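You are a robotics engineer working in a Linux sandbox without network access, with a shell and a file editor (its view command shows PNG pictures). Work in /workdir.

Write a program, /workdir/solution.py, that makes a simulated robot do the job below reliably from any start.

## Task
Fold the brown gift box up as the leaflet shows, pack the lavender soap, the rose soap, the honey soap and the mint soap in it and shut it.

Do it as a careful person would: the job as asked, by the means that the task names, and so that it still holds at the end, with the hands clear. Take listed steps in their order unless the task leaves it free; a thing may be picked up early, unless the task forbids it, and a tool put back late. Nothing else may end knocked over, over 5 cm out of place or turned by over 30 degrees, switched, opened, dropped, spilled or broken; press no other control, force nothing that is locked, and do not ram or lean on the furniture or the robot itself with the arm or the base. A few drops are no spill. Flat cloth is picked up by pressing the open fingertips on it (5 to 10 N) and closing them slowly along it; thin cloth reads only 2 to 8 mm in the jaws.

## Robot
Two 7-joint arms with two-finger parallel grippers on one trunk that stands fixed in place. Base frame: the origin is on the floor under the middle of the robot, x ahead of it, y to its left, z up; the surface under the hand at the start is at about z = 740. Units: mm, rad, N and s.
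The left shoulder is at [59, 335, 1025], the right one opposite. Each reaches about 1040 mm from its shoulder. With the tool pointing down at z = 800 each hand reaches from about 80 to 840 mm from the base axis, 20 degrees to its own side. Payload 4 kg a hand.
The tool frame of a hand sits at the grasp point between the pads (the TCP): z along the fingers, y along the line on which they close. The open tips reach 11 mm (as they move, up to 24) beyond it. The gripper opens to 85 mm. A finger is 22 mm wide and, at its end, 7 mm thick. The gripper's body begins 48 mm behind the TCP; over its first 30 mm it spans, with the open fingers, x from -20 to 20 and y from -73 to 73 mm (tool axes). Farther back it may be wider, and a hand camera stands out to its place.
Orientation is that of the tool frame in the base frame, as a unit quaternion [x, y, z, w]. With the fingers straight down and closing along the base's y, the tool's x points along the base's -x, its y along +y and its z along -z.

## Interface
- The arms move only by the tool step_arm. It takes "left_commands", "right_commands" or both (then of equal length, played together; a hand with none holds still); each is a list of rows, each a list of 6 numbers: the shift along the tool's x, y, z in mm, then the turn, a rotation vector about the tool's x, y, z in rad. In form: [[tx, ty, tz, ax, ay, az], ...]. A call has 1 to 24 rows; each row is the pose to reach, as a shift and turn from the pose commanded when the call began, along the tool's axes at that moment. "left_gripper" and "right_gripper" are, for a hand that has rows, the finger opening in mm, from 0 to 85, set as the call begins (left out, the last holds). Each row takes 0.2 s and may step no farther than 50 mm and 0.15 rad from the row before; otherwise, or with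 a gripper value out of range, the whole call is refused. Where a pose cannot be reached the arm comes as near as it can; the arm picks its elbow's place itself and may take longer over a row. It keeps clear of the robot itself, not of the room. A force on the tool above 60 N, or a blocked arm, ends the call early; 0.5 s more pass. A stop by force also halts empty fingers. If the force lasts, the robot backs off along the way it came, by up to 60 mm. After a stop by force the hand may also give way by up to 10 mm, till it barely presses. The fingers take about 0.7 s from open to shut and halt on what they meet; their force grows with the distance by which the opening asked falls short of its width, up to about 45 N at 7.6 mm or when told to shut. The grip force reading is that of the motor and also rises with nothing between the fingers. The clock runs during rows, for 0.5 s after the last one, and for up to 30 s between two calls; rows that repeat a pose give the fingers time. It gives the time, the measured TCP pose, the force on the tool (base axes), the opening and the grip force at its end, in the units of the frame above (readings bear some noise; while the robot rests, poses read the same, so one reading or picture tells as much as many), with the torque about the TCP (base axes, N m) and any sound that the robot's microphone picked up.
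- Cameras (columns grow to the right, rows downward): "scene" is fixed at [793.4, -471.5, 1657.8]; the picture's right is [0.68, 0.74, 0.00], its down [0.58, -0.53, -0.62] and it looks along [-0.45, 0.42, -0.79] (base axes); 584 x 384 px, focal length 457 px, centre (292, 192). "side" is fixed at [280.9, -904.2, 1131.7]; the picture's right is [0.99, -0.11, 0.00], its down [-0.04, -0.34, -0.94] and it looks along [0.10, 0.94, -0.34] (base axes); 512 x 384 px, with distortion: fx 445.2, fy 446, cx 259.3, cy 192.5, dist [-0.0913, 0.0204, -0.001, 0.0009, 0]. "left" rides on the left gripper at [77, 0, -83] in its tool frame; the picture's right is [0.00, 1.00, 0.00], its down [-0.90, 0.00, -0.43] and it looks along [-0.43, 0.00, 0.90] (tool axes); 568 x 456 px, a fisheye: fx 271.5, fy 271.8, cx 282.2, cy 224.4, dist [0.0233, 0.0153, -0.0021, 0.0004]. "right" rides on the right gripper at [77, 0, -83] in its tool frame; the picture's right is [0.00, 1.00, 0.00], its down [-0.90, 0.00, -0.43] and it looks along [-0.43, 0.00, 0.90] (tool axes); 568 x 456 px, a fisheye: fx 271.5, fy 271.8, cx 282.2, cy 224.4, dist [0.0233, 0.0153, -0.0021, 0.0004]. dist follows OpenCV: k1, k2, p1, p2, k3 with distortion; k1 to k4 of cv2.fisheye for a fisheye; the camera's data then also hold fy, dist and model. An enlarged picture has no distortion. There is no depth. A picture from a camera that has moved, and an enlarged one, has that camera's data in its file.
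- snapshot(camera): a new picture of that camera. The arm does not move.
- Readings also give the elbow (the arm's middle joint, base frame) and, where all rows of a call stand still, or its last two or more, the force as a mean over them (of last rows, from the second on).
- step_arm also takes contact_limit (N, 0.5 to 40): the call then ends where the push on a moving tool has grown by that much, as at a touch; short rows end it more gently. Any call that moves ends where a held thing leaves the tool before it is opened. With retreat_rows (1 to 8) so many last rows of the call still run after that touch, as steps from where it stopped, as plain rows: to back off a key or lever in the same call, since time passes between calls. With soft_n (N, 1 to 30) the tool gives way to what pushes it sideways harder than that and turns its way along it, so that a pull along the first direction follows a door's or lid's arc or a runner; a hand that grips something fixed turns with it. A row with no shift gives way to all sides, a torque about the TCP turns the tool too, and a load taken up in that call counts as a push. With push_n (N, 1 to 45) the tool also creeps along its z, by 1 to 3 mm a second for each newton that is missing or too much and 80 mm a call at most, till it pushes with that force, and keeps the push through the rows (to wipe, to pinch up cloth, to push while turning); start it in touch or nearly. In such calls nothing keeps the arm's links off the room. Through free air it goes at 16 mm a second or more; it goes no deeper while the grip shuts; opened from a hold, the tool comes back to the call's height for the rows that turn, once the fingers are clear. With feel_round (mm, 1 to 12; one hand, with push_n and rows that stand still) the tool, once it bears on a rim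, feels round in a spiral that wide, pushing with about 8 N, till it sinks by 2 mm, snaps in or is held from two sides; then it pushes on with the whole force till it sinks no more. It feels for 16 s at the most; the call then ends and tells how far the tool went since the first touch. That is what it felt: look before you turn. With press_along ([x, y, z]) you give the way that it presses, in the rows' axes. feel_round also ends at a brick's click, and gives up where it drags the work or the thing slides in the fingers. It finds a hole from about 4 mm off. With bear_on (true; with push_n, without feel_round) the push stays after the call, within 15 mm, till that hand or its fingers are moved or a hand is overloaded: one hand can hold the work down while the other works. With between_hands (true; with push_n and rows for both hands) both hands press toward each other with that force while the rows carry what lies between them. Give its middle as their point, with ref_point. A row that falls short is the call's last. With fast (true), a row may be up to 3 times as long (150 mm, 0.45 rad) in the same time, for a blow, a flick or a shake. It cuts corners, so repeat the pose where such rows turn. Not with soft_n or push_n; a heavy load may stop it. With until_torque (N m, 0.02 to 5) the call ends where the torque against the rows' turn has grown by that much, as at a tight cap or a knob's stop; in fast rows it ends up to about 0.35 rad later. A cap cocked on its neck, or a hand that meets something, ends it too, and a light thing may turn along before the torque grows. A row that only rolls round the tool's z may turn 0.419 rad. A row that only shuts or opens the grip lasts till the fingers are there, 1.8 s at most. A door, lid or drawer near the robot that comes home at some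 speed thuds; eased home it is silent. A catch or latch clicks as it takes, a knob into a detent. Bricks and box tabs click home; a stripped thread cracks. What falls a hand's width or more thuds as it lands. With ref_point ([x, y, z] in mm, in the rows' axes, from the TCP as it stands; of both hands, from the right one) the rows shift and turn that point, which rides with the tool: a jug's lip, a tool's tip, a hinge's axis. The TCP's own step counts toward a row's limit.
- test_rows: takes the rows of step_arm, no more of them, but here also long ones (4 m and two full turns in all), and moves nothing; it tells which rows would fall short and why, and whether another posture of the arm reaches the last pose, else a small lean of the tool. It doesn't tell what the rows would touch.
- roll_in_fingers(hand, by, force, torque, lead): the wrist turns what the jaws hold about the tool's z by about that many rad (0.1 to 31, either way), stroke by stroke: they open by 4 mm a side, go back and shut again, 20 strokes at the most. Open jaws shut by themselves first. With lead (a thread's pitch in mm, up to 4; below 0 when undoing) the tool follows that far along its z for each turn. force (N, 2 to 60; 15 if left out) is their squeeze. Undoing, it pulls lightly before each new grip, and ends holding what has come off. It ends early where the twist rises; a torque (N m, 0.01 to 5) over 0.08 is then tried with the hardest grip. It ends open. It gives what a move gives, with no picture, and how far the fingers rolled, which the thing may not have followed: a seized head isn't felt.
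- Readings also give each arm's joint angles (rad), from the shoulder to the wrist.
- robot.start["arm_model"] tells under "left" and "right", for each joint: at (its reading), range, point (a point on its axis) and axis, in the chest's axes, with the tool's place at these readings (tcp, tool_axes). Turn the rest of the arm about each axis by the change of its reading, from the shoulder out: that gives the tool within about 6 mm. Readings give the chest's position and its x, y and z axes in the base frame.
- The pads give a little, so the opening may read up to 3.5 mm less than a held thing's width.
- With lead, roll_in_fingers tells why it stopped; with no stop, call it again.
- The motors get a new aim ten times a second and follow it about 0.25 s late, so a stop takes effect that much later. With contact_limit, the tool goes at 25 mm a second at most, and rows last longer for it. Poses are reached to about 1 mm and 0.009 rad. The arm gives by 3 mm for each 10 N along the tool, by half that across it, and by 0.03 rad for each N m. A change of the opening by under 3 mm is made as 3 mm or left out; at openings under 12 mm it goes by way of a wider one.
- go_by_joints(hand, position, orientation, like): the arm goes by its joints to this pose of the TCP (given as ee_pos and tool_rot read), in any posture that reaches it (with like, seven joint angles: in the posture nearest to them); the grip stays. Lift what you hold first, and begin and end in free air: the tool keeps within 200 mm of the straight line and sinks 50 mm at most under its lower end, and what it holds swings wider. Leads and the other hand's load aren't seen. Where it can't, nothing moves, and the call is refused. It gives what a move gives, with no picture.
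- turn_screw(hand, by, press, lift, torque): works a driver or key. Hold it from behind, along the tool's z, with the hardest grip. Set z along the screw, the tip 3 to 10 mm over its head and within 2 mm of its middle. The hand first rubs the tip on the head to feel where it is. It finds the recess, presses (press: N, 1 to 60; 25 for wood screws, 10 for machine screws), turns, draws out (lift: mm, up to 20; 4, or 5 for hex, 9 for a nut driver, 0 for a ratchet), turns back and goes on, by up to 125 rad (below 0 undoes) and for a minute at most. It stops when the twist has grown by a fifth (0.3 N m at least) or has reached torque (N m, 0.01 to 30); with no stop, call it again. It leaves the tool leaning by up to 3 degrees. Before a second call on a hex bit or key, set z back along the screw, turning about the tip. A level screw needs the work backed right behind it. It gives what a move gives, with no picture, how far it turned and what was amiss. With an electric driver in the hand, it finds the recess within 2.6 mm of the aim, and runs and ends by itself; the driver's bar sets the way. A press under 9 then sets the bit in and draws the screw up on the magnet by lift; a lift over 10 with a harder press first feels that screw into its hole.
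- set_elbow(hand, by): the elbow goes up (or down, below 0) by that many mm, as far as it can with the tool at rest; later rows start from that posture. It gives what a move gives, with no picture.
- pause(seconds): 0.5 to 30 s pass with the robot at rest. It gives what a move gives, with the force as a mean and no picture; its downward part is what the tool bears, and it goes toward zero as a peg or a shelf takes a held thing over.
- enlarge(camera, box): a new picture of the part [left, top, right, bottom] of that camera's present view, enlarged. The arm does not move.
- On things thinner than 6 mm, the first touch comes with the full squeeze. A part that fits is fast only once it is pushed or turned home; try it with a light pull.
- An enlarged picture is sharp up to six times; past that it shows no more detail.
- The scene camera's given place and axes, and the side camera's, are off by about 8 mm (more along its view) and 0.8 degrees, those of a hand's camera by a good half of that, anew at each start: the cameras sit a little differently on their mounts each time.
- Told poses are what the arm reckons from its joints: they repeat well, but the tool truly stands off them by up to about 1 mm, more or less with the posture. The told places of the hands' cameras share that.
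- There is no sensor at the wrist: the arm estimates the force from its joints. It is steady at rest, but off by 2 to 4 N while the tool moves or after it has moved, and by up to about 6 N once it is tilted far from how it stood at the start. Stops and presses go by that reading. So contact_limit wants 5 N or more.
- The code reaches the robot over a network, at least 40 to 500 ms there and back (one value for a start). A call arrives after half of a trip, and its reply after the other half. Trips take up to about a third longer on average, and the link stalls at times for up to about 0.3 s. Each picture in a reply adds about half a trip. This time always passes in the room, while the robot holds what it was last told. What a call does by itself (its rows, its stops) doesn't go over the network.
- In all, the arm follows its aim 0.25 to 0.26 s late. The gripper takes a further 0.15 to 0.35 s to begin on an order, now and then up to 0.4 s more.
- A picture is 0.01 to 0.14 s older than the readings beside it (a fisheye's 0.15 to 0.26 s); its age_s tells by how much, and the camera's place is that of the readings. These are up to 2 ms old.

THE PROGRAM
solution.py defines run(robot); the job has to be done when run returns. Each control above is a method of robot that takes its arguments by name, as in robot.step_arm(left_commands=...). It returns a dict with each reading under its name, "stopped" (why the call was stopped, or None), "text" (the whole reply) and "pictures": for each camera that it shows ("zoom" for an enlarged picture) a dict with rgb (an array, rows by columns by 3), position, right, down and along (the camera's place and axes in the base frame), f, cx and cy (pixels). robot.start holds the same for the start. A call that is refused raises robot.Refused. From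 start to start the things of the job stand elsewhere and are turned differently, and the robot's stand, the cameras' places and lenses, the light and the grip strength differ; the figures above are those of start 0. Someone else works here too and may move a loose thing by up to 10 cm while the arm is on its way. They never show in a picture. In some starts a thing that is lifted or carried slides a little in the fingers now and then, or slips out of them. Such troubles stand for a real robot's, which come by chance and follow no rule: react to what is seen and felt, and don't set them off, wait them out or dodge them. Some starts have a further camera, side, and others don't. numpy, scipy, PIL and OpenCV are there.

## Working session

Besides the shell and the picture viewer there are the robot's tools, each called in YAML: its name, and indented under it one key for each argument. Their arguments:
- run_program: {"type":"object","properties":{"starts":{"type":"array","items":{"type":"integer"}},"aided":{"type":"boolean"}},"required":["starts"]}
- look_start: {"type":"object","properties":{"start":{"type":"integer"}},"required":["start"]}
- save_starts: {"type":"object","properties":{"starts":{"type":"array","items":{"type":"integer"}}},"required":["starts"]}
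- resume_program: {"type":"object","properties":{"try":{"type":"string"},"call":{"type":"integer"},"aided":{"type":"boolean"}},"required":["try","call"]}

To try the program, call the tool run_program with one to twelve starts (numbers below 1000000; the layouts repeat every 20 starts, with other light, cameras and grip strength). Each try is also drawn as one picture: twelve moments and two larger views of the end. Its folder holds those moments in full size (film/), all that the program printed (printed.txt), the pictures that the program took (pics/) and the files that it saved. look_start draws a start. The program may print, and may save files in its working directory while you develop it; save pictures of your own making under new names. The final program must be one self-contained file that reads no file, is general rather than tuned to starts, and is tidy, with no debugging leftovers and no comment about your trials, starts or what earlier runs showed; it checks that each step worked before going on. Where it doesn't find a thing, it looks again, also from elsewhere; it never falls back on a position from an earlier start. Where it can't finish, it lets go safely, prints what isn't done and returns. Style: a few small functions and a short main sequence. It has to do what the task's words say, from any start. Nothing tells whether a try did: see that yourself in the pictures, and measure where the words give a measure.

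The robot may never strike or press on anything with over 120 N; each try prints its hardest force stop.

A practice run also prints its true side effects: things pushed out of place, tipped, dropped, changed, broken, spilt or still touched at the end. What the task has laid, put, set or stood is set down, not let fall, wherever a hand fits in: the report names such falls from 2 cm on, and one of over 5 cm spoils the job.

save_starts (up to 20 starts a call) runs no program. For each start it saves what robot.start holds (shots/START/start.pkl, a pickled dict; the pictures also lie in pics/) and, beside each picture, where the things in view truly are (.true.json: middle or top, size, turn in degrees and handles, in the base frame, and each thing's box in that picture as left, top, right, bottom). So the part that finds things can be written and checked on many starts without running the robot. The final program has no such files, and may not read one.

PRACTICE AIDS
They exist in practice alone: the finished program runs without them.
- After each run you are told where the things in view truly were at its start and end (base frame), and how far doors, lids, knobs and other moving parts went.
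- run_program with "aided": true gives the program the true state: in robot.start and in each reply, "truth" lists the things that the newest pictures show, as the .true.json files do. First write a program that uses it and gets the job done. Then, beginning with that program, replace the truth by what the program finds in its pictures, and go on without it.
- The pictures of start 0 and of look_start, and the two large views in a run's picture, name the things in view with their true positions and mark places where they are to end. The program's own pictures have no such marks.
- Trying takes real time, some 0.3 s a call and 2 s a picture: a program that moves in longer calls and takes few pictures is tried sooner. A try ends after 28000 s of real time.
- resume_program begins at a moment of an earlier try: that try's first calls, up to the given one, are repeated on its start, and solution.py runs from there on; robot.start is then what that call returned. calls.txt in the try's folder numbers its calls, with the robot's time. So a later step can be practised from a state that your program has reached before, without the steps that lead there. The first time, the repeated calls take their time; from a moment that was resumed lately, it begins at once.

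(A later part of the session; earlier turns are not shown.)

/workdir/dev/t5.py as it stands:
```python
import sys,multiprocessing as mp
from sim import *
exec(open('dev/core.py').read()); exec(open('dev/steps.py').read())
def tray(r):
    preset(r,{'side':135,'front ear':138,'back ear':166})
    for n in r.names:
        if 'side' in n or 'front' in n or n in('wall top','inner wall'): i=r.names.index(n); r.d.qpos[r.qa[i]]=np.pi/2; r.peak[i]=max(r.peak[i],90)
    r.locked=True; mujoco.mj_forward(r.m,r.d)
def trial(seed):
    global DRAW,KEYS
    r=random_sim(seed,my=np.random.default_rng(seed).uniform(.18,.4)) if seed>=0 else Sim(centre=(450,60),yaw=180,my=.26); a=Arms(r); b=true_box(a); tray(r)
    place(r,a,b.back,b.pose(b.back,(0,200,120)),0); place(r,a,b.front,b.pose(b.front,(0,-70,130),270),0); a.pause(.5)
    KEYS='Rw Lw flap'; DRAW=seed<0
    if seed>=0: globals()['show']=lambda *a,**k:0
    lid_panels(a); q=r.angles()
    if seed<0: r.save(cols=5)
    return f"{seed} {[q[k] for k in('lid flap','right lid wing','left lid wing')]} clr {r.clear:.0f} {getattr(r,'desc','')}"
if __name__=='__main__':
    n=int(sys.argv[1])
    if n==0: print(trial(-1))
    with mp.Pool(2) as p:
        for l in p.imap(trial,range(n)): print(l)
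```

```bash
cd /workdir && cat dev/sim.py && cat dev/t4.py
```

```text
"""Own rough offline model of box + two floating hands, built from measurements. Mimics robot.step_arm."""
import numpy as np, mujoco, cv2
from scipy.spatial.transform import Rotation as Rot
from scipy.spatial import ConvexHull
def tipz(g): return -33+np.sqrt(57.5**2-(g/2-5.5)**2)
def drive(g): return .699-np.arcsin((g/2-5.6)/57.5)
def rect(x0,x1,y0,y1): return [(x0,y0),(x1,y0),(x1,y1),(x0,y1)]
P={'base':(None,None,None,rect(-76.5,76.5,-81.6,81.5),0)}
for s,n in((1,'right'),(-1,'left')):
    m=lambda pts:[(s*x,y) for x,y in pts]
    P[n+' side']=('base',(s*76.5,0),(0,-s),m(rect(76.5,128,-78.3,78.2)),157)
    P[n+' front ear']=(n+' side',(0,-78.3),(-1,0),m([(79.4,-78.3),(125.5,-78.3),(125.5,-119),(115.5,-138.5),(79.4,-138.5)]),46)
    P[n+' back ear']=(n+' side',(0,78.2),(1,0),m([(80,78.2),(125.5,78.2),(125.5,109),(116,129),(80,129)]),46)
P['front wall']=('base',(0,-81.6),(-1,0),rect(-78,78,-132.8,-81.6),153)
P['wall top']=('front wall',(0,-132.8),(-1,0),rect(-73.5,73.5,-139.6,-132.8),147)
P['inner wall']=('wall top',(0,-139.6),(-1,0),[(-73.5,-139.6),(73.5,-139.6),(71,-188.5),(-71,-188.5)],147)
P['back wall']=('base',(0,81.5),(1,0),rect(-76.5,76.5,81.5,132.5),153)
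P['lid']=('back wall',(0,132.5),(1,0),rect(-72.5,72.5,132.5,285.6),145)
for s,n in((1,'right'),(-1,'left')):
    P[n+' lid wing']=('lid',(s*72,0),(0,-s),[(s*x,y) for x,y in[(72,137.5),(80,138.5),(90,144.5),(101,156.5),(109,170),(115.5,184),(115.5,260),(72,277)]],140)
P['lid flap']=('lid',(0,285.6),(1,0),[(-67.5,285.6),(67.5,285.6),(56,328),(-56,328)],135)
def f(v): return ' '.join('%.6g'%x for x in np.ravel(v))
def hand_xml(h,bit,assets):
    c=f'contype="{bit}" conaffinity="1"'
    def mesh(name,pts): assets.append(f'<mesh name="{h}{name}" vertex="{f(np.array(pts)/1e3)}"/>'); return f'<geom name="{h}:{name}" type="mesh" mesh="{h}{name}" {c} mass="0.02"/>'
    bx=lambda x,ys:[(sx*x,y,z) for sx in(-1,1) for y,z in ys]
    x=f'<body name="{h}" gravcomp="1"><freejoint name="{h}"/><inertial pos="0 0 0" mass="2" diaginertia=".02 .02 .02"/>'
    x+=mesh('palm',bx(20,[(-20,-58),(20,-58),(42,-80),(-42,-80)]))
    x+=f'<geom name="{h}:body" type="cylinder" size=".043" fromto="0 0 -.085 0 0 -.14" {c}/><geom name="{h}:wrist" type="cylinder" size=".047" fromto="0 0 -.12 0 0 -.33" {c}/>'
    x+=f'<geom name="{h}:cam" type="box" size=".018 .018 .018" pos=".085 0 -.1" euler="0 -25 0" {c}/><geom name="{h}:vis" type="box" size=".022 .045 .014" pos=".066 0 -.14" {c}/><geom name="{h}:block" type="box" size=".012 .018 .021" pos="-.056 0 -.113" {c}/>'
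    for s in(1,-1):
        m=lambda l:[(s*y,z) for y,z in l]; at=lambda y,z: f'0 {s*y/1e3} {z/1e3}'
        def bar(name,w,t,p,q):
            p,q=np.array(p),np.array(q); d=(q-p)/np.linalg.norm(q-p); n=np.array([d[1],-d[0]])
            return mesh(name,bx(w,m([p-t*n,p+t*n,q-t*n,q+t*n,p-t*d*.8,q+t*d*.8])))
        J=lambda n,rest: f'<joint name="{h}{n}{s}" axis="{s} 0 0" solreflimit="0.003 1" solimplimit="0.99 0.999 0.001" {rest}/>'
        x+=f'<body gravcomp="1" pos="{at(30.6,-83.5)}">'+J('drv','armature="0.005" damping="0.1"')+bar(f'knuckle{s}',9,6.5,(0,0),(31.5,-3.8))
        x+=f'<body gravcomp="1" name="{h}c{s}" pos="{at(31.5,-3.76)}">'+J('cpl','armature="0.001" range="-90 0"')+bar(f'coup{s}',13.5,6,(0,0),(6.1,47.3))+'</body></body>'
        x+=f'<body gravcomp="1" pos="{at(13.2,-77.5)}">'+J('spr','armature="0.001" damping="0.005" stiffness="0.05" springref="150" range="-17 50"')+bar(f'link{s}',19.5,5.5,(0,0),(37,44))
        x+=f'<body gravcomp="1" name="{h}f{s}" pos="{at(55,37.5)}">'+J('fol',f'armature="0.001" range="-50 50" pos="{at(-18,6.5)}"')
        m=lambda l:[(s*(y-25.6),z+51) for y,z in l]
        x+=mesh(f'pad{s}',bx(11,m([(0,0),(6.3,0),(6.3,-37.5),(0,-37.5)])))
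        x+=mesh(f'back{s}',bx(8,m([(6,-6),(11,-6),(13,-9),(13,-37.5),(6,-37.5)])))
        x+=mesh(f'fol{s}',bx(13.5,m([(3,-38),(13,-37),(31,-47),(30,-57),(3,-50)])))+'</body></body>'
    return x+'</body>'
class Refused(Exception): pass
class Sim:
    Refused=Refused
    def __init__(s,ratio=0.545,relax=0.19,my=0.26,mu=0.5,mu_card=0.4,mu_table=0.35,centre=(520,71),yaw=173,soaps=(),err=(0,0,0),latch=True):
        s.ratio,s.relax,s.err,s.latch=ratio,relax,np.array(err,float),latch
        assets=[]
        def body(n):
            par,piv,ax,pts,L=P[n]; k=n.replace(' ','_')
            assets.append(f'<mesh name="{k}" vertex="{f([(x/1e3,y/1e3,z) for x,y in pts for z in(-.0015,.0015)])}"/>')
            x=f'<body name="{n}"'+(f' pos="{centre[0]/1e3} {centre[1]/1e3} .7415" euler="0 0 {yaw}"><freejoint name="box"/>' if par is None else
               f'><joint name="{n}" pos="{piv[0]/1e3} {piv[1]/1e3} 0" axis="{ax[0]} {ax[1]} 0" range="-45 178" armature="2e-5" damping="{0.004*L/157}" frictionloss="{0.012*L/157}"/>')
            x+=f'<geom name="{n}" type="mesh" mesh="{k}" density="170" friction="{mu_card}" contype="1" conaffinity="1"/>'
            return x+''.join(body(c) for c in P if P[c][0]==n)+'</body>'
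        w=body('base')+hand_xml('left',2,assets)+hand_xml('right',4,assets)
        for i,(x,y,a) in enumerate(soaps): w+=f'<body name="soap{i}" pos="{x/1e3} {y/1e3} .7535" euler="0 0 {a}"><freejoint/><geom name="soap{i}" type="box" size=".0275 .02 .0095" mass=".042" friction=".4"/></body>'
        act=''.join(f'<position joint="{h}drv{k}" kp="34" forcerange="-2.5 2.5"/>' for h in('left','right') for k in(1,-1))
        so='solref="0.003 1" solimp="0.99 0.999 0.001"'
        eq=''.join(f'<joint joint1="{h}drv1" joint2="{h}drv-1" {so}/>'+''.join(f'<connect anchor="0 0 0" body1="{h}f{k}" body2="{h}c{k}" {so}/>' for k in(1,-1)) for h in('left','right'))
        pairs=''.join(f'<pair geom1="{h}:pad1" geom2="{h}:pad-1" {so}/>' for h in('left','right'))
        xml=f'''<mujoco><option timestep="0.001" integrator="implicitfast" cone="elliptic" impratio="10"><flag multiccd="enable"/></option>
<default><geom solref="0.003 1" solimp="0.99 0.999 0.0005" friction="{mu}"/></default><asset>{''.join(assets)}</asset>
<worldbody><geom name="table" type="plane" size="2 2 1" pos="0 0 .74" friction="{mu_table}" priority="1"/>{w}</worldbody><actuator>{act}</actuator><equality>{eq}</equality><contact>{pairs}</contact></mujoco>'''
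        s.m=mujoco.MjModel.from_xml_string(xml); s.d=mujoco.MjData(s.m); m,d=s.m,s.d
        s.names=[n for n in P if n!='base']; s.jid=np.array([m.joint(n).id for n in s.names]); s.qa=m.jnt_qposadr[s.jid]
        s.My=np.array([P[n][4] for n in s.names])*my/157; s.peak=np.full(14,15.); s.held=np.zeros(14); s.locked=False
        s.cmd={'left':(np.array([494.,227,1042]),np.diag([-1.,1,-1])),'right':(np.array([530.,-116,1007]),np.diag([-1.,1,-1]))}
        s.gap={'left':85.,'right':85.}; s.gapcmd=dict(s.gap); s.F={h:np.zeros(3) for h in s.cmd}
        for h,(p,R) in s.cmd.items():
            d.joint(h).qpos[:]=np.r_[p/1e3,Rot.from_matrix(R).as_quat(scalar_first=True)]
        s.hb={h:m.body(h).id for h in s.cmd}; s.touch={}; s.clear=99; s.frames=[]; s.maxF=0
        s.hg={h:[g for g in range(m.ngeom) if m.geom(g).name.startswith(h+':')] for h in s.cmd}
        mujoco.mj_forward(m,d); s.start=s.reply()
    def angles(s): return dict(zip(s.names,np.round(np.degrees(s.d.qpos[s.qa]),1).tolist()))
    def crease(s,dt):
        q=np.degrees(s.d.qpos[s.qa]); s.peak=np.maximum(s.peak,q)
        st=s.ratio*(s.peak-15); s.held=np.minimum(s.relax*(s.peak-st)*(s.peak>20),s.held+np.maximum(0,q-st-s.held)*dt/45)
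        s.m.jnt_stiffness[s.jid]=s.My*(.68+.32*np.exp(-np.maximum(0,s.peak-15)/10))/np.radians(s.peak-st); s.m.qpos_spring[s.qa]=np.radians(st+s.held)
        i=[s.names.index(n) for n in('front wall','wall top','inner wall')]
        if s.latch and not s.locked:
            tip=s.d.body('inner wall').xpos+s.d.body('inner wall').xmat.reshape(3,3)@[0,-.1885,0]
            t=s.d.body('base').xmat.reshape(3,3).T@(tip-s.d.body('base').xpos)*1e3
            if t[2]<4 and -78<t[1]<-73 and abs(q[i[0]]-90)<10: s.locked=True; s.sound='click'
        if s.locked: s.m.jnt_stiffness[s.jid[i]]=3; s.m.qpos_spring[s.qa[i]]=np.pi/2
    def tick(s,aim,n=4):
        m,d=s.m,s.d; dt=n*.001
        s.crease(dt)
        for k,h in enumerate(s.cmd):
            b=s.hb[h]; p,R=aim[h]; v=d.joint(h).qvel; Rc=d.xmat[b].reshape(3,3)
            F=(p+s.err-d.xpos[b]*1e3)*[1.3,1.8,3.3]; s.F[h]=-F; s.maxF=max(s.maxF,np.linalg.norm(F) if np.linalg.norm(v[:3])<.005 else 0)
            E=R@Rc.T; w=.5*np.array([E[2,1]-E[1,2],E[0,2]-E[2,0],E[1,0]-E[0,1]])
            d.xfrc_applied[b]=np.r_[F-v[:3]*[130,130,180],33*w-1.6*(Rc@v[3:])]
            s.gap[h]+=np.clip(s.gapcmd[h]-s.gap[h],-121*dt,121*dt)
            d.ctrl[2*k:2*k+2]=drive(s.gap[h]) if s.gap[h]>0 else .88
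        mujoco.mj_step(m,d,n)
    def watch(s):
        m,d=s.m,s.d
        for i,c in enumerate(d.contact):
            a,b=sorted([m.geom(c.geom1).name,m.geom(c.geom2).name],key=lambda n:':' not in n)
            if ':' in a and ':' not in b:
                fo=np.zeros(6); mujoco.mj_contactForce(m,d,i,fo); key=a.rstrip('-1')+'>'+b
                if fo[0]>0.2: s.touch[key]=max(s.touch.get(key,0),round(fo[0]))
        for a in s.hg['left']:
            near=np.linalg.norm(d.geom_xpos[s.hg['right']]-d.geom_xpos[a],axis=1)-m.geom_rbound[s.hg['right']]-m.geom_rbound[a]<s.clear/1e3
            for b in np.array(s.hg['right'])[near]:
                x=mujoco.mj_geomDistance(m,d,a,b,.1,None)*1e3
                if x<s.clear and x!=0: s.clear=x; s.pair=(m.geom(a).name,m.geom(b).name)
    def wait(s,t):
        for i in range(int(t/.004)):
            s.tick(s.cmd)
            if i%50==0: s.watch()
    def step_arm(s,left_commands=None,right_commands=None,left_gripper=None,right_gripper=None):
        rows={h:np.array([[0]*6]+r,float) for h,r in(('left',left_commands),('right',right_commands)) if r}
        for h,g in(('left',left_gripper),('right',right_gripper)):
            if g is not None: s.gapcmd[h]=g
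        for r in rows.values():
            assert len(r)<=25 and np.linalg.norm(np.diff(r[:,:3],axis=0),axis=1).max()<=50
        base=dict(s.cmd); s.sound=None
        for i in range(len(next(iter(rows.values())))-1):
            seg={}
            for h,r in rows.items():
                p,R=base[h]; Ra,Rb=[Rot.from_matrix(R)*Rot.from_rotvec(r[j,3:]) for j in(i,i+1)]; rv=(Ra.inv()*Rb).as_rotvec(); assert np.linalg.norm(rv)<=.1501
                u=np.arange(1,51)[:,None]/50; seg[h]=(p+(r[i,:3]+u*(r[i+1,:3]-r[i,:3]))@R.T,(Ra*Rot.from_rotvec(u*rv)).as_matrix())
            for k in range(50):
                for h in seg: s.cmd[h]=(seg[h][0][k],seg[h][1][k])
                s.tick(s.cmd)
                if k%25==0: s.watch()
        s.wait(.6); return s.reply()
    def pause(s,seconds): s.sound=None; s.wait(seconds); return s.reply()
    def reply(s):
        d=s.d; r={'stopped':None,'text':'sound: click' if getattr(s,'sound',None) else '','pictures':{},'time':d.time}
        for h,b in s.hb.items():
            r[h+'_ee_pos']=d.xpos[b]*1e3-s.err; r[h+'_tool_rot']=Rot.from_matrix(d.xmat[b].reshape(3,3)).as_quat(); r[h+'_ft_force']=s.F[h]
            r[h+'_finger_gap']=2*(5.6+57.5*np.sin(.699-d.joint(f'{h}drv1').qpos[0]))
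        R=d.body('base').xmat.reshape(3,3)
        r['truth']=[{'name':'brown gift box','centre':np.round(d.body('base').xpos*1e3,1).tolist(),'yaw':round(float(np.degrees(np.arctan2(R[1,0],R[0,0]))),1),'tilt':round(float(np.degrees(np.arccos(min(1,R[2,2])))),1)}]+[{'name':'brown gift box '+n,'now':a} for n,a in s.angles().items()]
        return r
    def curl(s,h): return max(-np.degrees(s.d.joint(f'{h}cpl{k}').qpos[0]) for k in(1,-1))
    def report(s):
        t=f"touch {s.touch} clear {s.clear:.0f} {getattr(s,'pair','') if s.clear<30 else ''}"; s.touch={}; s.clear=99; return t
    def draw(s,label='',az=30,el=35,at=(0,40,50),size=(400,320),scale=.85):
        m,d=s.m,s.d; Rb=d.body('base').xmat.reshape(3,3); yaw=np.arctan2(Rb[1,0],Rb[0,0]); a=np.radians(az)+yaw; e=np.radians(el)
        v=np.array([np.cos(a)*np.cos(e),np.sin(a)*np.cos(e),np.sin(e)]); r=np.array([-np.sin(a),np.cos(a),0]); u=np.cross(v,r); C=np.array([r,-u,v])
        o=np.r_[d.body('base').xpos[:2]*1e3,740]+Rot.from_euler('z',yaw).apply(at); im=np.full((size[1],size[0],3),(120,150,130),'u1'); zb=np.full(im.shape[:2],-1e9); ids=np.zeros(im.shape[:2],int)
        for g in range(1,m.ngeom):
            z=m.geom_size[g]; t=m.geom_type[g]
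            if t==7: k=m.geom_dataid[g]; pts=m.mesh_vert[m.mesh_vertadr[k]:][:m.mesh_vertnum[k]]
            elif t==6: pts=np.array([(i,j,k) for i in(-1,1) for j in(-1,1) for k in(-1,1)])*z
            else: pts=np.array([(z[0]*np.cos(w),z[0]*np.sin(w),k*z[1]) for w in np.arange(12)*np.pi/6 for k in(-1,1)])
            q=((pts@d.geom_xmat[g].reshape(3,3).T+d.geom_xpos[g])*1e3-o)@C.T*scale+[size[0]/2,size[1]/2,0]; H=ConvexHull(q); n=m.geom(g).name
            col=np.array((90,90,140) if n.startswith('left:') else (140,90,90) if ':' in n else (230,200,230) if 'soap' in n else (215,170,110))
            for tri,eq in zip(H.simplices,H.equations):
                if eq[2]<1e-3: continue
                mk=np.zeros(im.shape[:2],'u1'); cv2.fillConvexPoly(mk,np.round(q[tri,:2]).astype('i4'),1); y,x=np.nonzero(mk)
                zz=np.clip(-(eq[0]*x+eq[1]*y+eq[3])/eq[2],q[tri,2].min(),q[tri,2].max()); ok=zz>zb[y,x]; y,x=y[ok],x[ok]
                zb[y,x]=zz[ok]; ids[y,x]=g; im[y,x]=col*(.55+.45*abs(eq[:3]@[.4,-.6,.69]))
        im[1:][np.diff(ids,axis=0)!=0]//=2; im[:,1:][np.diff(ids,axis=1)!=0]//=2
        cv2.putText(im,label,(4,14),0,.5,(255,255,255)); s.frames.append(im)
    def save(s,name='pics/t.png',cols=4):
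        fr=s.frames+[0*s.frames[0]]*(-len(s.frames)%cols)
        cv2.imwrite(name,np.vstack([np.hstack(fr[i:i+cols]) for i in range(0,len(fr),cols)])[...,::-1]); s.frames=[]
def snapshot(s,a):
    import copy
    return copy.deepcopy({k:v for k,v in s.__dict__.items() if k not in('m','frames')}),copy.deepcopy({k:v for k,v in a.__dict__.items() if k!='r'})
def restore(s,a,snap):
    import copy
    s.__dict__.update(copy.deepcopy(snap[0])); a.__dict__.update(copy.deepcopy(snap[1]))
def preset(r,peaks,held=True):
    for n,p in peaks.items():
        for i,k in enumerate(r.names):
            if k.replace('right ','').replace('left ','')==n:
                r.peak[i]=p; st=r.ratio*(p-15); r.held[i]=r.relax*(p-st)*(1 if held and n in('side','lid wing','lid flap','back ear') else .2); r.d.qpos[r.qa[i]]=np.radians(st+r.held[i])
    mujoco.mj_forward(r.m,r.d)
def place(r,a,h,pose,gap):
    p,R=pose; r.cmd[h]=(p,R.as_matrix()); a.cmd[h]=pose; r.gap[h]=r.gapcmd[h]=gap
    r.d.joint(h).qpos[:]=np.r_[(p+r.err)/1e3,R.as_quat(scalar_first=True)]
    for k in(1,-1):
        for n,q in(('drv',1),('spr',1),('fol',-1),('cpl',0)): r.d.joint(f'{h}{n}{k}').qpos=q*drive(gap)
    mujoco.mj_forward(r.m,r.d)
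def random_sim(seed,**kw):
    g=np.random.default_rng(seed); u=g.uniform
    k=dict(ratio=u(.47,.62),my=u(.18,.32),mu=u(.45,.8),mu_card=u(.3,.6),mu_table=u(.4,.55),err=(u(-2,2),u(-2,2),u(-1,1)),centre=(450,60),yaw=180); k.update(kw)
    r=Sim(**k); r.My*=u(.98,1.02,14); r.desc=' '.join(f'{a}={np.round(k[a],2)}' for a in('ratio','my','mu','mu_card','err')); return r
exec(open('dev/t5.py').read().split("def trial")[0])
r=Sim(centre=(450,60),yaw=180,my=.26,soaps=[(450+x,60+y,90) for x in(-28,28) for y in(-33,27)]); a=Arms(r); b=true_box(a); tray(r); preset(r,{'lid wing':170,'lid flap':168})
place(r,a,b.back,b.pose(b.back,(0,340,230)),0); place(r,a,b.front,b.pose(b.front,(0,-70,130),270),0); a.pause(.5)
KEYS='bw lid Rw Lw flap Lbe'; zoom=lambda *a:0
preset(r,{"back wall":100}); shut(a); r.save(cols=5)
```

```bash
cd /workdir && cat dev/t5.py dev/t3.py dev/layouts.py; for n in 026 028 029; do echo "== $n"; sed -n '/^def run/,$p' runs/${n}_start0/solution.py; done; tail -30 runs/030_start0/printed.txt; ls runs/030_start0 runs/030_start0/film; cat shots/0/pics/000_scene.true.json | head -c 5000
```

```text
import sys,multiprocessing as mp
from sim import *
exec(open('dev/core.py').read()); exec(open('dev/steps.py').read())
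def tray(r):
    preset(r,{'side':135,'front ear':138,'back ear':166})
    for n in r.names:
        if 'side' in n or 'front' in n or n in('wall top','inner wall'): i=r.names.index(n); r.d.qpos[r.qa[i]]=np.pi/2; r.peak[i]=max(r.peak[i],90)
    r.locked=True; mujoco.mj_forward(r.m,r.d)
def trial(seed):
    global DRAW,KEYS
    r=random_sim(seed,my=np.random.default_rng(seed).uniform(.18,.4)) if seed>=0 else Sim(centre=(450,60),yaw=180,my=.26); a=Arms(r); b=true_box(a); tray(r)
    place(r,a,b.back,b.pose(b.back,(0,200,120)),0); place(r,a,b.front,b.pose(b.front,(0,-70,130),270),0); a.pause(.5)
    KEYS='Rw Lw flap'; DRAW=seed<0
    if seed>=0: globals()['show']=lambda *a,**k:0
    lid_panels(a); q=r.angles()
    if seed<0: r.save(cols=5)
    return f"{seed} {[q[k] for k in('lid flap','right lid wing','left lid wing')]} clr {r.clear:.0f} {getattr(r,'desc','')}"
if __name__=='__main__':
    n=int(sys.argv[1])
    if n==0: print(trial(-1))
    with mp.Pool(2) as p:
        for l in p.imap(trial,range(n)): print(l)
import sys,multiprocessing as mp
from sim import *
exec(open('dev/core.py').read()); exec(open('dev/steps.py').read())
def trial(seed):
    global show
    r=random_sim(seed,my=np.random.default_rng(seed).uniform(.18,.4)); a=Arms(r); b=true_box(a); preset(r,{'side':125,'front ear':138,'back ear':138})
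    place(r,a,b.back,b.pose(b.back,(0,100,120)),0); place(r,a,b.front,b.pose(b.front,(0,-170,130),270),0); a.pause(.5)
    log=[]
    def show(a,tag,**k):
        q=r.angles()
        if tag[0]=='(' or tag=='up': log.append('%2.0f/%3.0f/%2.0f/%2.0f/%2.0f'%tuple(q[k] for k in('left side','left front ear','front wall','wall top','inner wall')))
    front_roll(a)
    F=max([v for k,v in r.touch.items() if k.startswith(b.front)])
    return f"{seed} {'OK ' if r.locked else 'BAD'} F{F:3} "+' | '.join(log[:4]+log[-1:])+f" clr {r.clear:.0f} "+('' if r.locked else r.desc)
with mp.Pool(2) as p:
    for l in p.imap(trial,range(int(sys.argv[1]))): print(l)
import json,glob,pickle,numpy as np
def layout(n):
    T={}
    for f in glob.glob(f'/workdir/shots/{n}/pics/*.true.json'):
        for t in json.load(open(f))['things']: T[t['name']]=t
    return T
if __name__=='__main__':
    exec(open('/workdir/dev/core.py').read())
    for n in range(20):
        T=layout(n); t=T['brown gift box']; b=Box(*t['centre'][:2],t['yaw']); s=pickle.load(open(f'/workdir/shots/{n}/start.pkl','rb'))
        sh={h:np.array(s['chest position'])+np.array(s['chest axes']).T@s['arm_model'][h]['point'][1] for h in SPIN}
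        def d(h,p,lean):
            q,R=b.pose(h,p,270,lean); return round(np.linalg.norm(q-R.apply([0,0,310])-sh[h]))
        print(n,t['centre'][:2],t['yaw'],np.round(sh['left']),'hold lid',d(b.front,(-30,175,0),(0,-26)),d(b.front,(0,245,0),(0,-26)),'far wing',d(b.back,(-110,200,0),(-10,0)),'far side',d(b.back,(-120,0,0),(-10,0)),
          'soaps',[tuple(int(v) for v in b.local(np.array(T[k]['centre']))[:2]) for k in T if 'soap' in k],[k for k in T if 'soap' not in k and 'box' not in k])
== 026
def run(robot):
    global KEYS
    a=Arms(robot); b=Box(458,103,176); h,k=b.front,b.back
    KEYS='Rs Ls Rfe Lfe fw top in'; at=plane(b,h,(0,-81.6),(0,-1),270,0)
    a.cmd[h]=at(-36,54,0); a.cmd[k]=b.pose(k,(76.5,35,14),270,(0,28),0); a.pause(.5)
    def go(*seg,step=6):
        a.go(h,*[at(*p) for p in seg],step=step); show(a,f"{seg[-1]} {tip(a,b,h,(0,1))+[0,81.6,0]}")
    for i in range(3):
        go((-38,48,0)); go((-38,64,0),(-38,54,0),step=20)
    go((-42,42,0))
    if a.force(h)[2]>15: return
    go((-46,34,0)); go((-44,25,0),(-37,16,0)); go((-30,12,-3))
    for u,z in((-24,16),(-18,20),(-12,24),(-6,26),(0,26)):
        go((u,z,-5))
        if a.truth['inner wall']['now']>85: break
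    zoom(a,b,(0,-70,30),'scene',30)
    go((-30,24,0),(-30,90,0),step=10); a.pause(1); show(a,'end'); zoom(a,b,(0,-70,30),'scene',30)
    print(a.last['truth'])
== 028
def run(robot):
    global KEYS
    a=Arms(robot); b=Box(458,103,176); h,k=b.front,b.back
    KEYS='fw top in'; at=plane(b,h,(0,-81.6),(0,-1),270,0)
    a.cmd[h]=at(-30,12,-3); a.cmd[k]=b.pose(k,(76.5,35,14),270,(0,28),0); a.pause(.5)
    a.go(h,at(-31,9,-5,30),step=8); show(a,'side')
    for d in (12,16,19,22,25,28,31,34):
        a.move({h:[at(-31+d,9+d*.1,-5,30)],k:[b.pose(k,(76.5,35+d*.8,14),270,(0,28),0)]},4); show(a,f"{d} {tip(a,b,h,(0,1))+[0,81.6,0]}")
        if abs(a.force(h)[1])>30: break
    zoom(a,b,(0,-70,30),'scene',30)
    a.move({h:[at(-30,12,-5,30)],k:[b.pose(k,(76.5,35,14),270,(0,28),0)]},6); show(a,'off')
    a.go(h,at(-30,90,0,30),step=10); a.pause(1); show(a,'end'); zoom(a,b,(0,-70,30),'scene',30)
== 029
def run(robot):
    global KEYS
    a=Arms(robot); b=Box(458,103,176); h,k=b.front,b.back
    KEYS='fw top in'; at=plane(b,h,(0,-81.6),(0,-1),270,0)
    a.cmd[k]=b.pose(k,(76.5,35,14),270,(0,28),0); a.pause(.5); b=true_box(a); at=plane(b,h,(0,-81.6),(0,-1),270,0)
    a.go(h,at(-5,70,0),at(-5,60,0))
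    for z in(53,50,47,44): a.go(h,at(-5,z,0),step=4); show(a,f'seat{z}')
    a.go(h,at(-5,110,0)); a.go(k,*[a.cmd[k]]*3,grip=30); a.go(k,b.pose(k,(76.5,70,90),270,(0,28),0)); show(a,'free')
    KEYS='Rw Lw flap'; lid_panels(a); zoom(a,b,(0,150,30),'scene',70)
430s let go Rbe=100 Lbe=99 bw=34 lid=-0? Rw=100? Lw=88 flap=100? | 460.0 110.0 -169.0  F [-5. -1. 38.] [-1. -1. -1.] 
36.4 0.0
447s lavender Rbe=100 Lbe=99 bw=34 lid=-1? Rw=100? Lw=88 flap=100? | 451.0 111.0 -168.0  F [0. 0. 4.] [-2. -2. -0.] 
[  87.4 -300.7    9. ]
40.0 17.6
469s honey Rbe=100 Lbe=99 bw=34 lid=-1 Rw=100? Lw=88? flap=100? | 451.0 111.0 -168.0  F [ 2. -1.  2.] [-2. -2. -1.] 
[-25.9  32.1  12. ]
40.0 17.4
488s rose Rbe=100 Lbe=99 bw=34 lid=-1? Rw=100 Lw=88? flap=100? | 451.0 111.0 -168.0  F [-1. -1.  3.] [-4. -2. -1.] 
[ 28.3 -25.4  12. ]
40.0 17.5
510s mint Rbe=100 Lbe=99 bw=34 lid=-1? Rw=100? Lw=88 flap=100? | 451.0 111.0 -168.0  F [ 0. -2.  0.] [-2. -2. -0.] 
[-26.4 -28.1  12. ]
526s grab Rbe=100 Lbe=99 bw=33 lid=-1? Rw=100 Lw=88? flap=100? | 452.0 112.0 -168.0  F [ 2. -3. 10.] [-0. -3. -0.] 
534s wall45 Rbe=100 Lbe=99? bw=33? lid=0 Rw=100 Lw=88 flap=100 | 452.0 110.0 -168.0  F [ 0. -3.  9.] [-2. -1. -2.] 
535s wall60 Rbe=100 Lbe=99? bw=33? lid=3 Rw=100 Lw=88 flap=100 | 452.0 110.0 -168.0  F [ 1. -2.  9.] [-1.  0. -1.] 
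537s wall75 Rbe=100 Lbe=99? bw=33? lid=5 Rw=100 Lw=88 flap=100 | 453.0 110.0 -168.0  F [-0. -0.  9.] [-1.  1. -0.] 
539s wall90 Rbe=100 Lbe=99? bw=86 lid=7 Rw=100 Lw=88 flap=100 | 453.0 110.0 -168.0  F [1. 0. 7.] [-1. -1. -1.] 
541s lid15 Rbe=100 Lbe=99? bw=91 lid=15 Rw=100 Lw=88 flap=100 | 453.0 111.0 -168.0  F [ 1. -0. 10.] [-1. -0. -2.] 
542s lid27 Rbe=100 Lbe=99? bw=91 lid=27 Rw=100 Lw=88 flap=100 | 453.0 111.0 -168.0  F [ 1. -1. 10.] [ 1.  0. -1.] 
548s free Rbe=100 Lbe=99 bw=91 lid=26 Rw=100 Lw=88 flap=100 | 452.0 113.0 -168.0  F [-1. -1.  3.] [ 1. -1. -2.] 
549s lid40 Rbe=100 Lbe=99 bw=91 lid=36 Rw=100 Lw=88 flap=100 | 450.0 122.0 -168.0  F [-1. -1.  3.] [-1. -1. -0.] 
550s lid50 Rbe=100 Lbe=99 bw=91 lid=46 Rw=100 Lw=88 flap=100 | 450.0 124.0 -168.0  F [-1. -1.  3.] [-2. -1. -2.] 
552s lid60 Rbe=100 Lbe=99? bw=91 lid=56 Rw=100 Lw=88 flap=100 | 449.0 126.0 -168.0  F [-1. -1.  3.] [ 0. -3. -1.] 
553s lid70 Rbe=100? Lbe=99? bw=91? lid=67 Rw=100 Lw=88 flap=100 | 449.0 126.0 -168.0  F [-1. -1.  3.] [-1. -1.  0.] 
554s lid76 Rbe=100? Lbe=99? bw=91? lid=74 Rw=100 Lw=88 flap=100 | 449.0 126.0 -168.0  F [-1. -1.  3.] [-2.  0. -2.] 
555s lid82 Rbe=100? Lbe=99? bw=91? lid=82 Rw=100 Lw=88 flap=100 | 449.0 126.0 -168.0  F [-1. -1.  3.] [-0. -1.  1.] 
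556s lid86 Rbe=100? Lbe=99? bw=91? lid=88 Rw=100 Lw=88 flap=100 | 449.0 126.0 -168.0  F [-1. -1.  3.] [ 0. -1.  1.] 
557s lid90 Rbe=100? Lbe=99? bw=91? lid=92 Rw=100 Lw=88 flap=100 | 449.0 126.0 -168.0  F [-1. -1.  3.] [-1.  1.  4.] 
571s off Rbe=90 Lbe=91 bw=80 lid=58 Rw=100 Lw=88 flap=100 | 449.0 126.0 -168.0  F [-1. -1.  3.] [-1. -2. -2.] 
runs/030_start0:
calls.txt
film
film.png
pics
printed.txt
solution.py
z.png

runs/030_start0/film:
00_201s.png
01_223s.png
02_250s.png
03_264s.png
04_296s.png
05_334s.png
06_377s.png
07_425s.png
08_476s.png
09_501s.png
10_566s.png
11_571s.png
{"time_s": 0.0, "things": [{"name": "brown gift box", "centre": [520.0, 71.0, 741.0], "size": [153.0, 163.0, 3.0], "yaw": 173.0, "tilt": 0, "foot_top_z": [740.0, 743.0], "box": [335, 207, 430, 286]}, {"name": "lavender soap", "centre": [348.0, 447.0, 749.0], "size": [55.0, 40.0, 19.0], "yaw": -146.0, "tilt": 0, "foot_top_z": [740.0, 759.0], "box": [412, 121, 433, 137]}, {"name": "brown gift box inside", "top": [520.0, 69.0, 743.0], "size": [126.0, 126.0], "yaw": 173.0}, {"name": "rose soap", "centre": [494.0, 432.0, 749.0], "size": [55.0, 40.0, 19.0], "yaw": -138.0, "tilt": 0, "foot_top_z": [740.0, 759.0], "box": [451, 152, 475, 168]}, {"name": "honey soap", "centre": [382.0, -273.0, 749.0], "size": [55.0, 40.0, 19.0], "yaw": -62.0, "tilt": 0, "foot_top_z": [740.0, 759.0], "box": [217, 278, 244, 308]}, {"name": "mint soap", "centre": [422.0, -401.0, 749.0], "size": [55.0, 40.0, 19.0], "yaw": 173.0, "tilt": 0, "foot_top_z": [740.0, 759.0], "box": [178, 329, 208, 364]}, {"name": "brown gift box lid", "centre": [496.0, -137.0, 741.0], "moves": "turns", "axis": [-0.99, 0.12, 0.0], "pivot": [504.0, -61.0, 741.0], "now": 0.0, "shut_open": [90.0, 0.0], "box": [265, 251, 360, 338]}, {"name": "brown gift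 box left lid wing", "centre": [586.0, -151.0, 741.0], "handles": [[600.0, -164.0, 741.0]], "moves": "turns", "axis": [-0.12, -0.99, 0.0], "pivot": [567.0, -145.0, 741.0], "now": 0.0, "shut_open": [90.0, 0.0], "box": [306, 299, 360, 348]}, {"name": "brown gift box back wall", "centre": [507.0, -35.0, 741.0], "moves": "turns", "axis": [-0.99, 0.12, 0.0], "pivot": [510.0, -10.0, 741.0], "now": -0.0, "shut_open": [90.0, 0.0], "box": [321, 239, 379, 299]}, {"name": "brown gift box left back ear", "centre": [609.0, -47.0, 741.0], "handles": [[596.0, -67.0, 741.0]], "moves": "turns", "axis": [-0.99, 0.12, 0.0], "pivot": [613.0, -18.0, 741.0], "now": 0.0, "shut_open": [90.0, 0.0], "box": [361, 287, 395, 314]}, {"name": "brown gift box lid flap", "centre": [484.0, -233.0, 741.0], "handles": [[483.0, -247.0, 741.0]], "moves": "turns", "axis": [-0.99, 0.12, 0.0], "pivot": [487.0, -213.0, 741.0], "now": 0.0, "shut_open": [90.0, 0.0], "box": [253, 288, 302, 343]}, {"name": "brown gift box right lid wing", "centre": [404.0, -129.0, 741.0], "handles": [[388.0, -139.0, 741.0]], "moves": "turns", "axis": [0.12, 0.99, 0.0], "pivot": [424.0, -128.0, 741.0], "now": 0.0, "shut_open": [90.0, 0.0], "box": [263, 248, 317, 284]}, {"name": "brown gift box inner wall", "centre": [539.0, 235.0, 741.0], "handles": [[541.0, 252.0, 741.0]], "moves": "turns", "axis": [0.99, -0.12, 0.0], "pivot": [536.0, 210.0, 741.0], "now": 0.0, "shut_open": [90.0, 0.0], "box": [403, 189, 459, 236]}, {"name": "brown gift box wall top", "centre": [535.0, 206.0, 741.0], "moves": "turns", "axis": [0.99, -0.12, 0.0], "pivot": [535.0, 203.0, 741.0], "now": -0.0, "shut_open": [90.0, 0.0], "box": [401, 197, 446, 238]}, {"name": "brown gift box right back ear", "centre": [406.0, -23.0, 741.0], "handles": [[408.0, -45.0, 741.0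]], "moves": "turns", "axis": [-0.99, 0.12, 0.0], "pivot": [409.0, 5.0, 741.0], "now": 0.0, "shut_open": [90.0, 0.0], "box": [313, 229, 335, 250]}, {"name": "brown gift box front wall", "centre": [532.0, 178.0, 741.0], "moves": "turns", "axis": [0.99, -0.12, 0.0], "pivot": [529.0, 152.0, 741.0], "now": -0.0, "shut_open": [90.0, 0.0], "box": [386, 197, 445, 250]}]}
```

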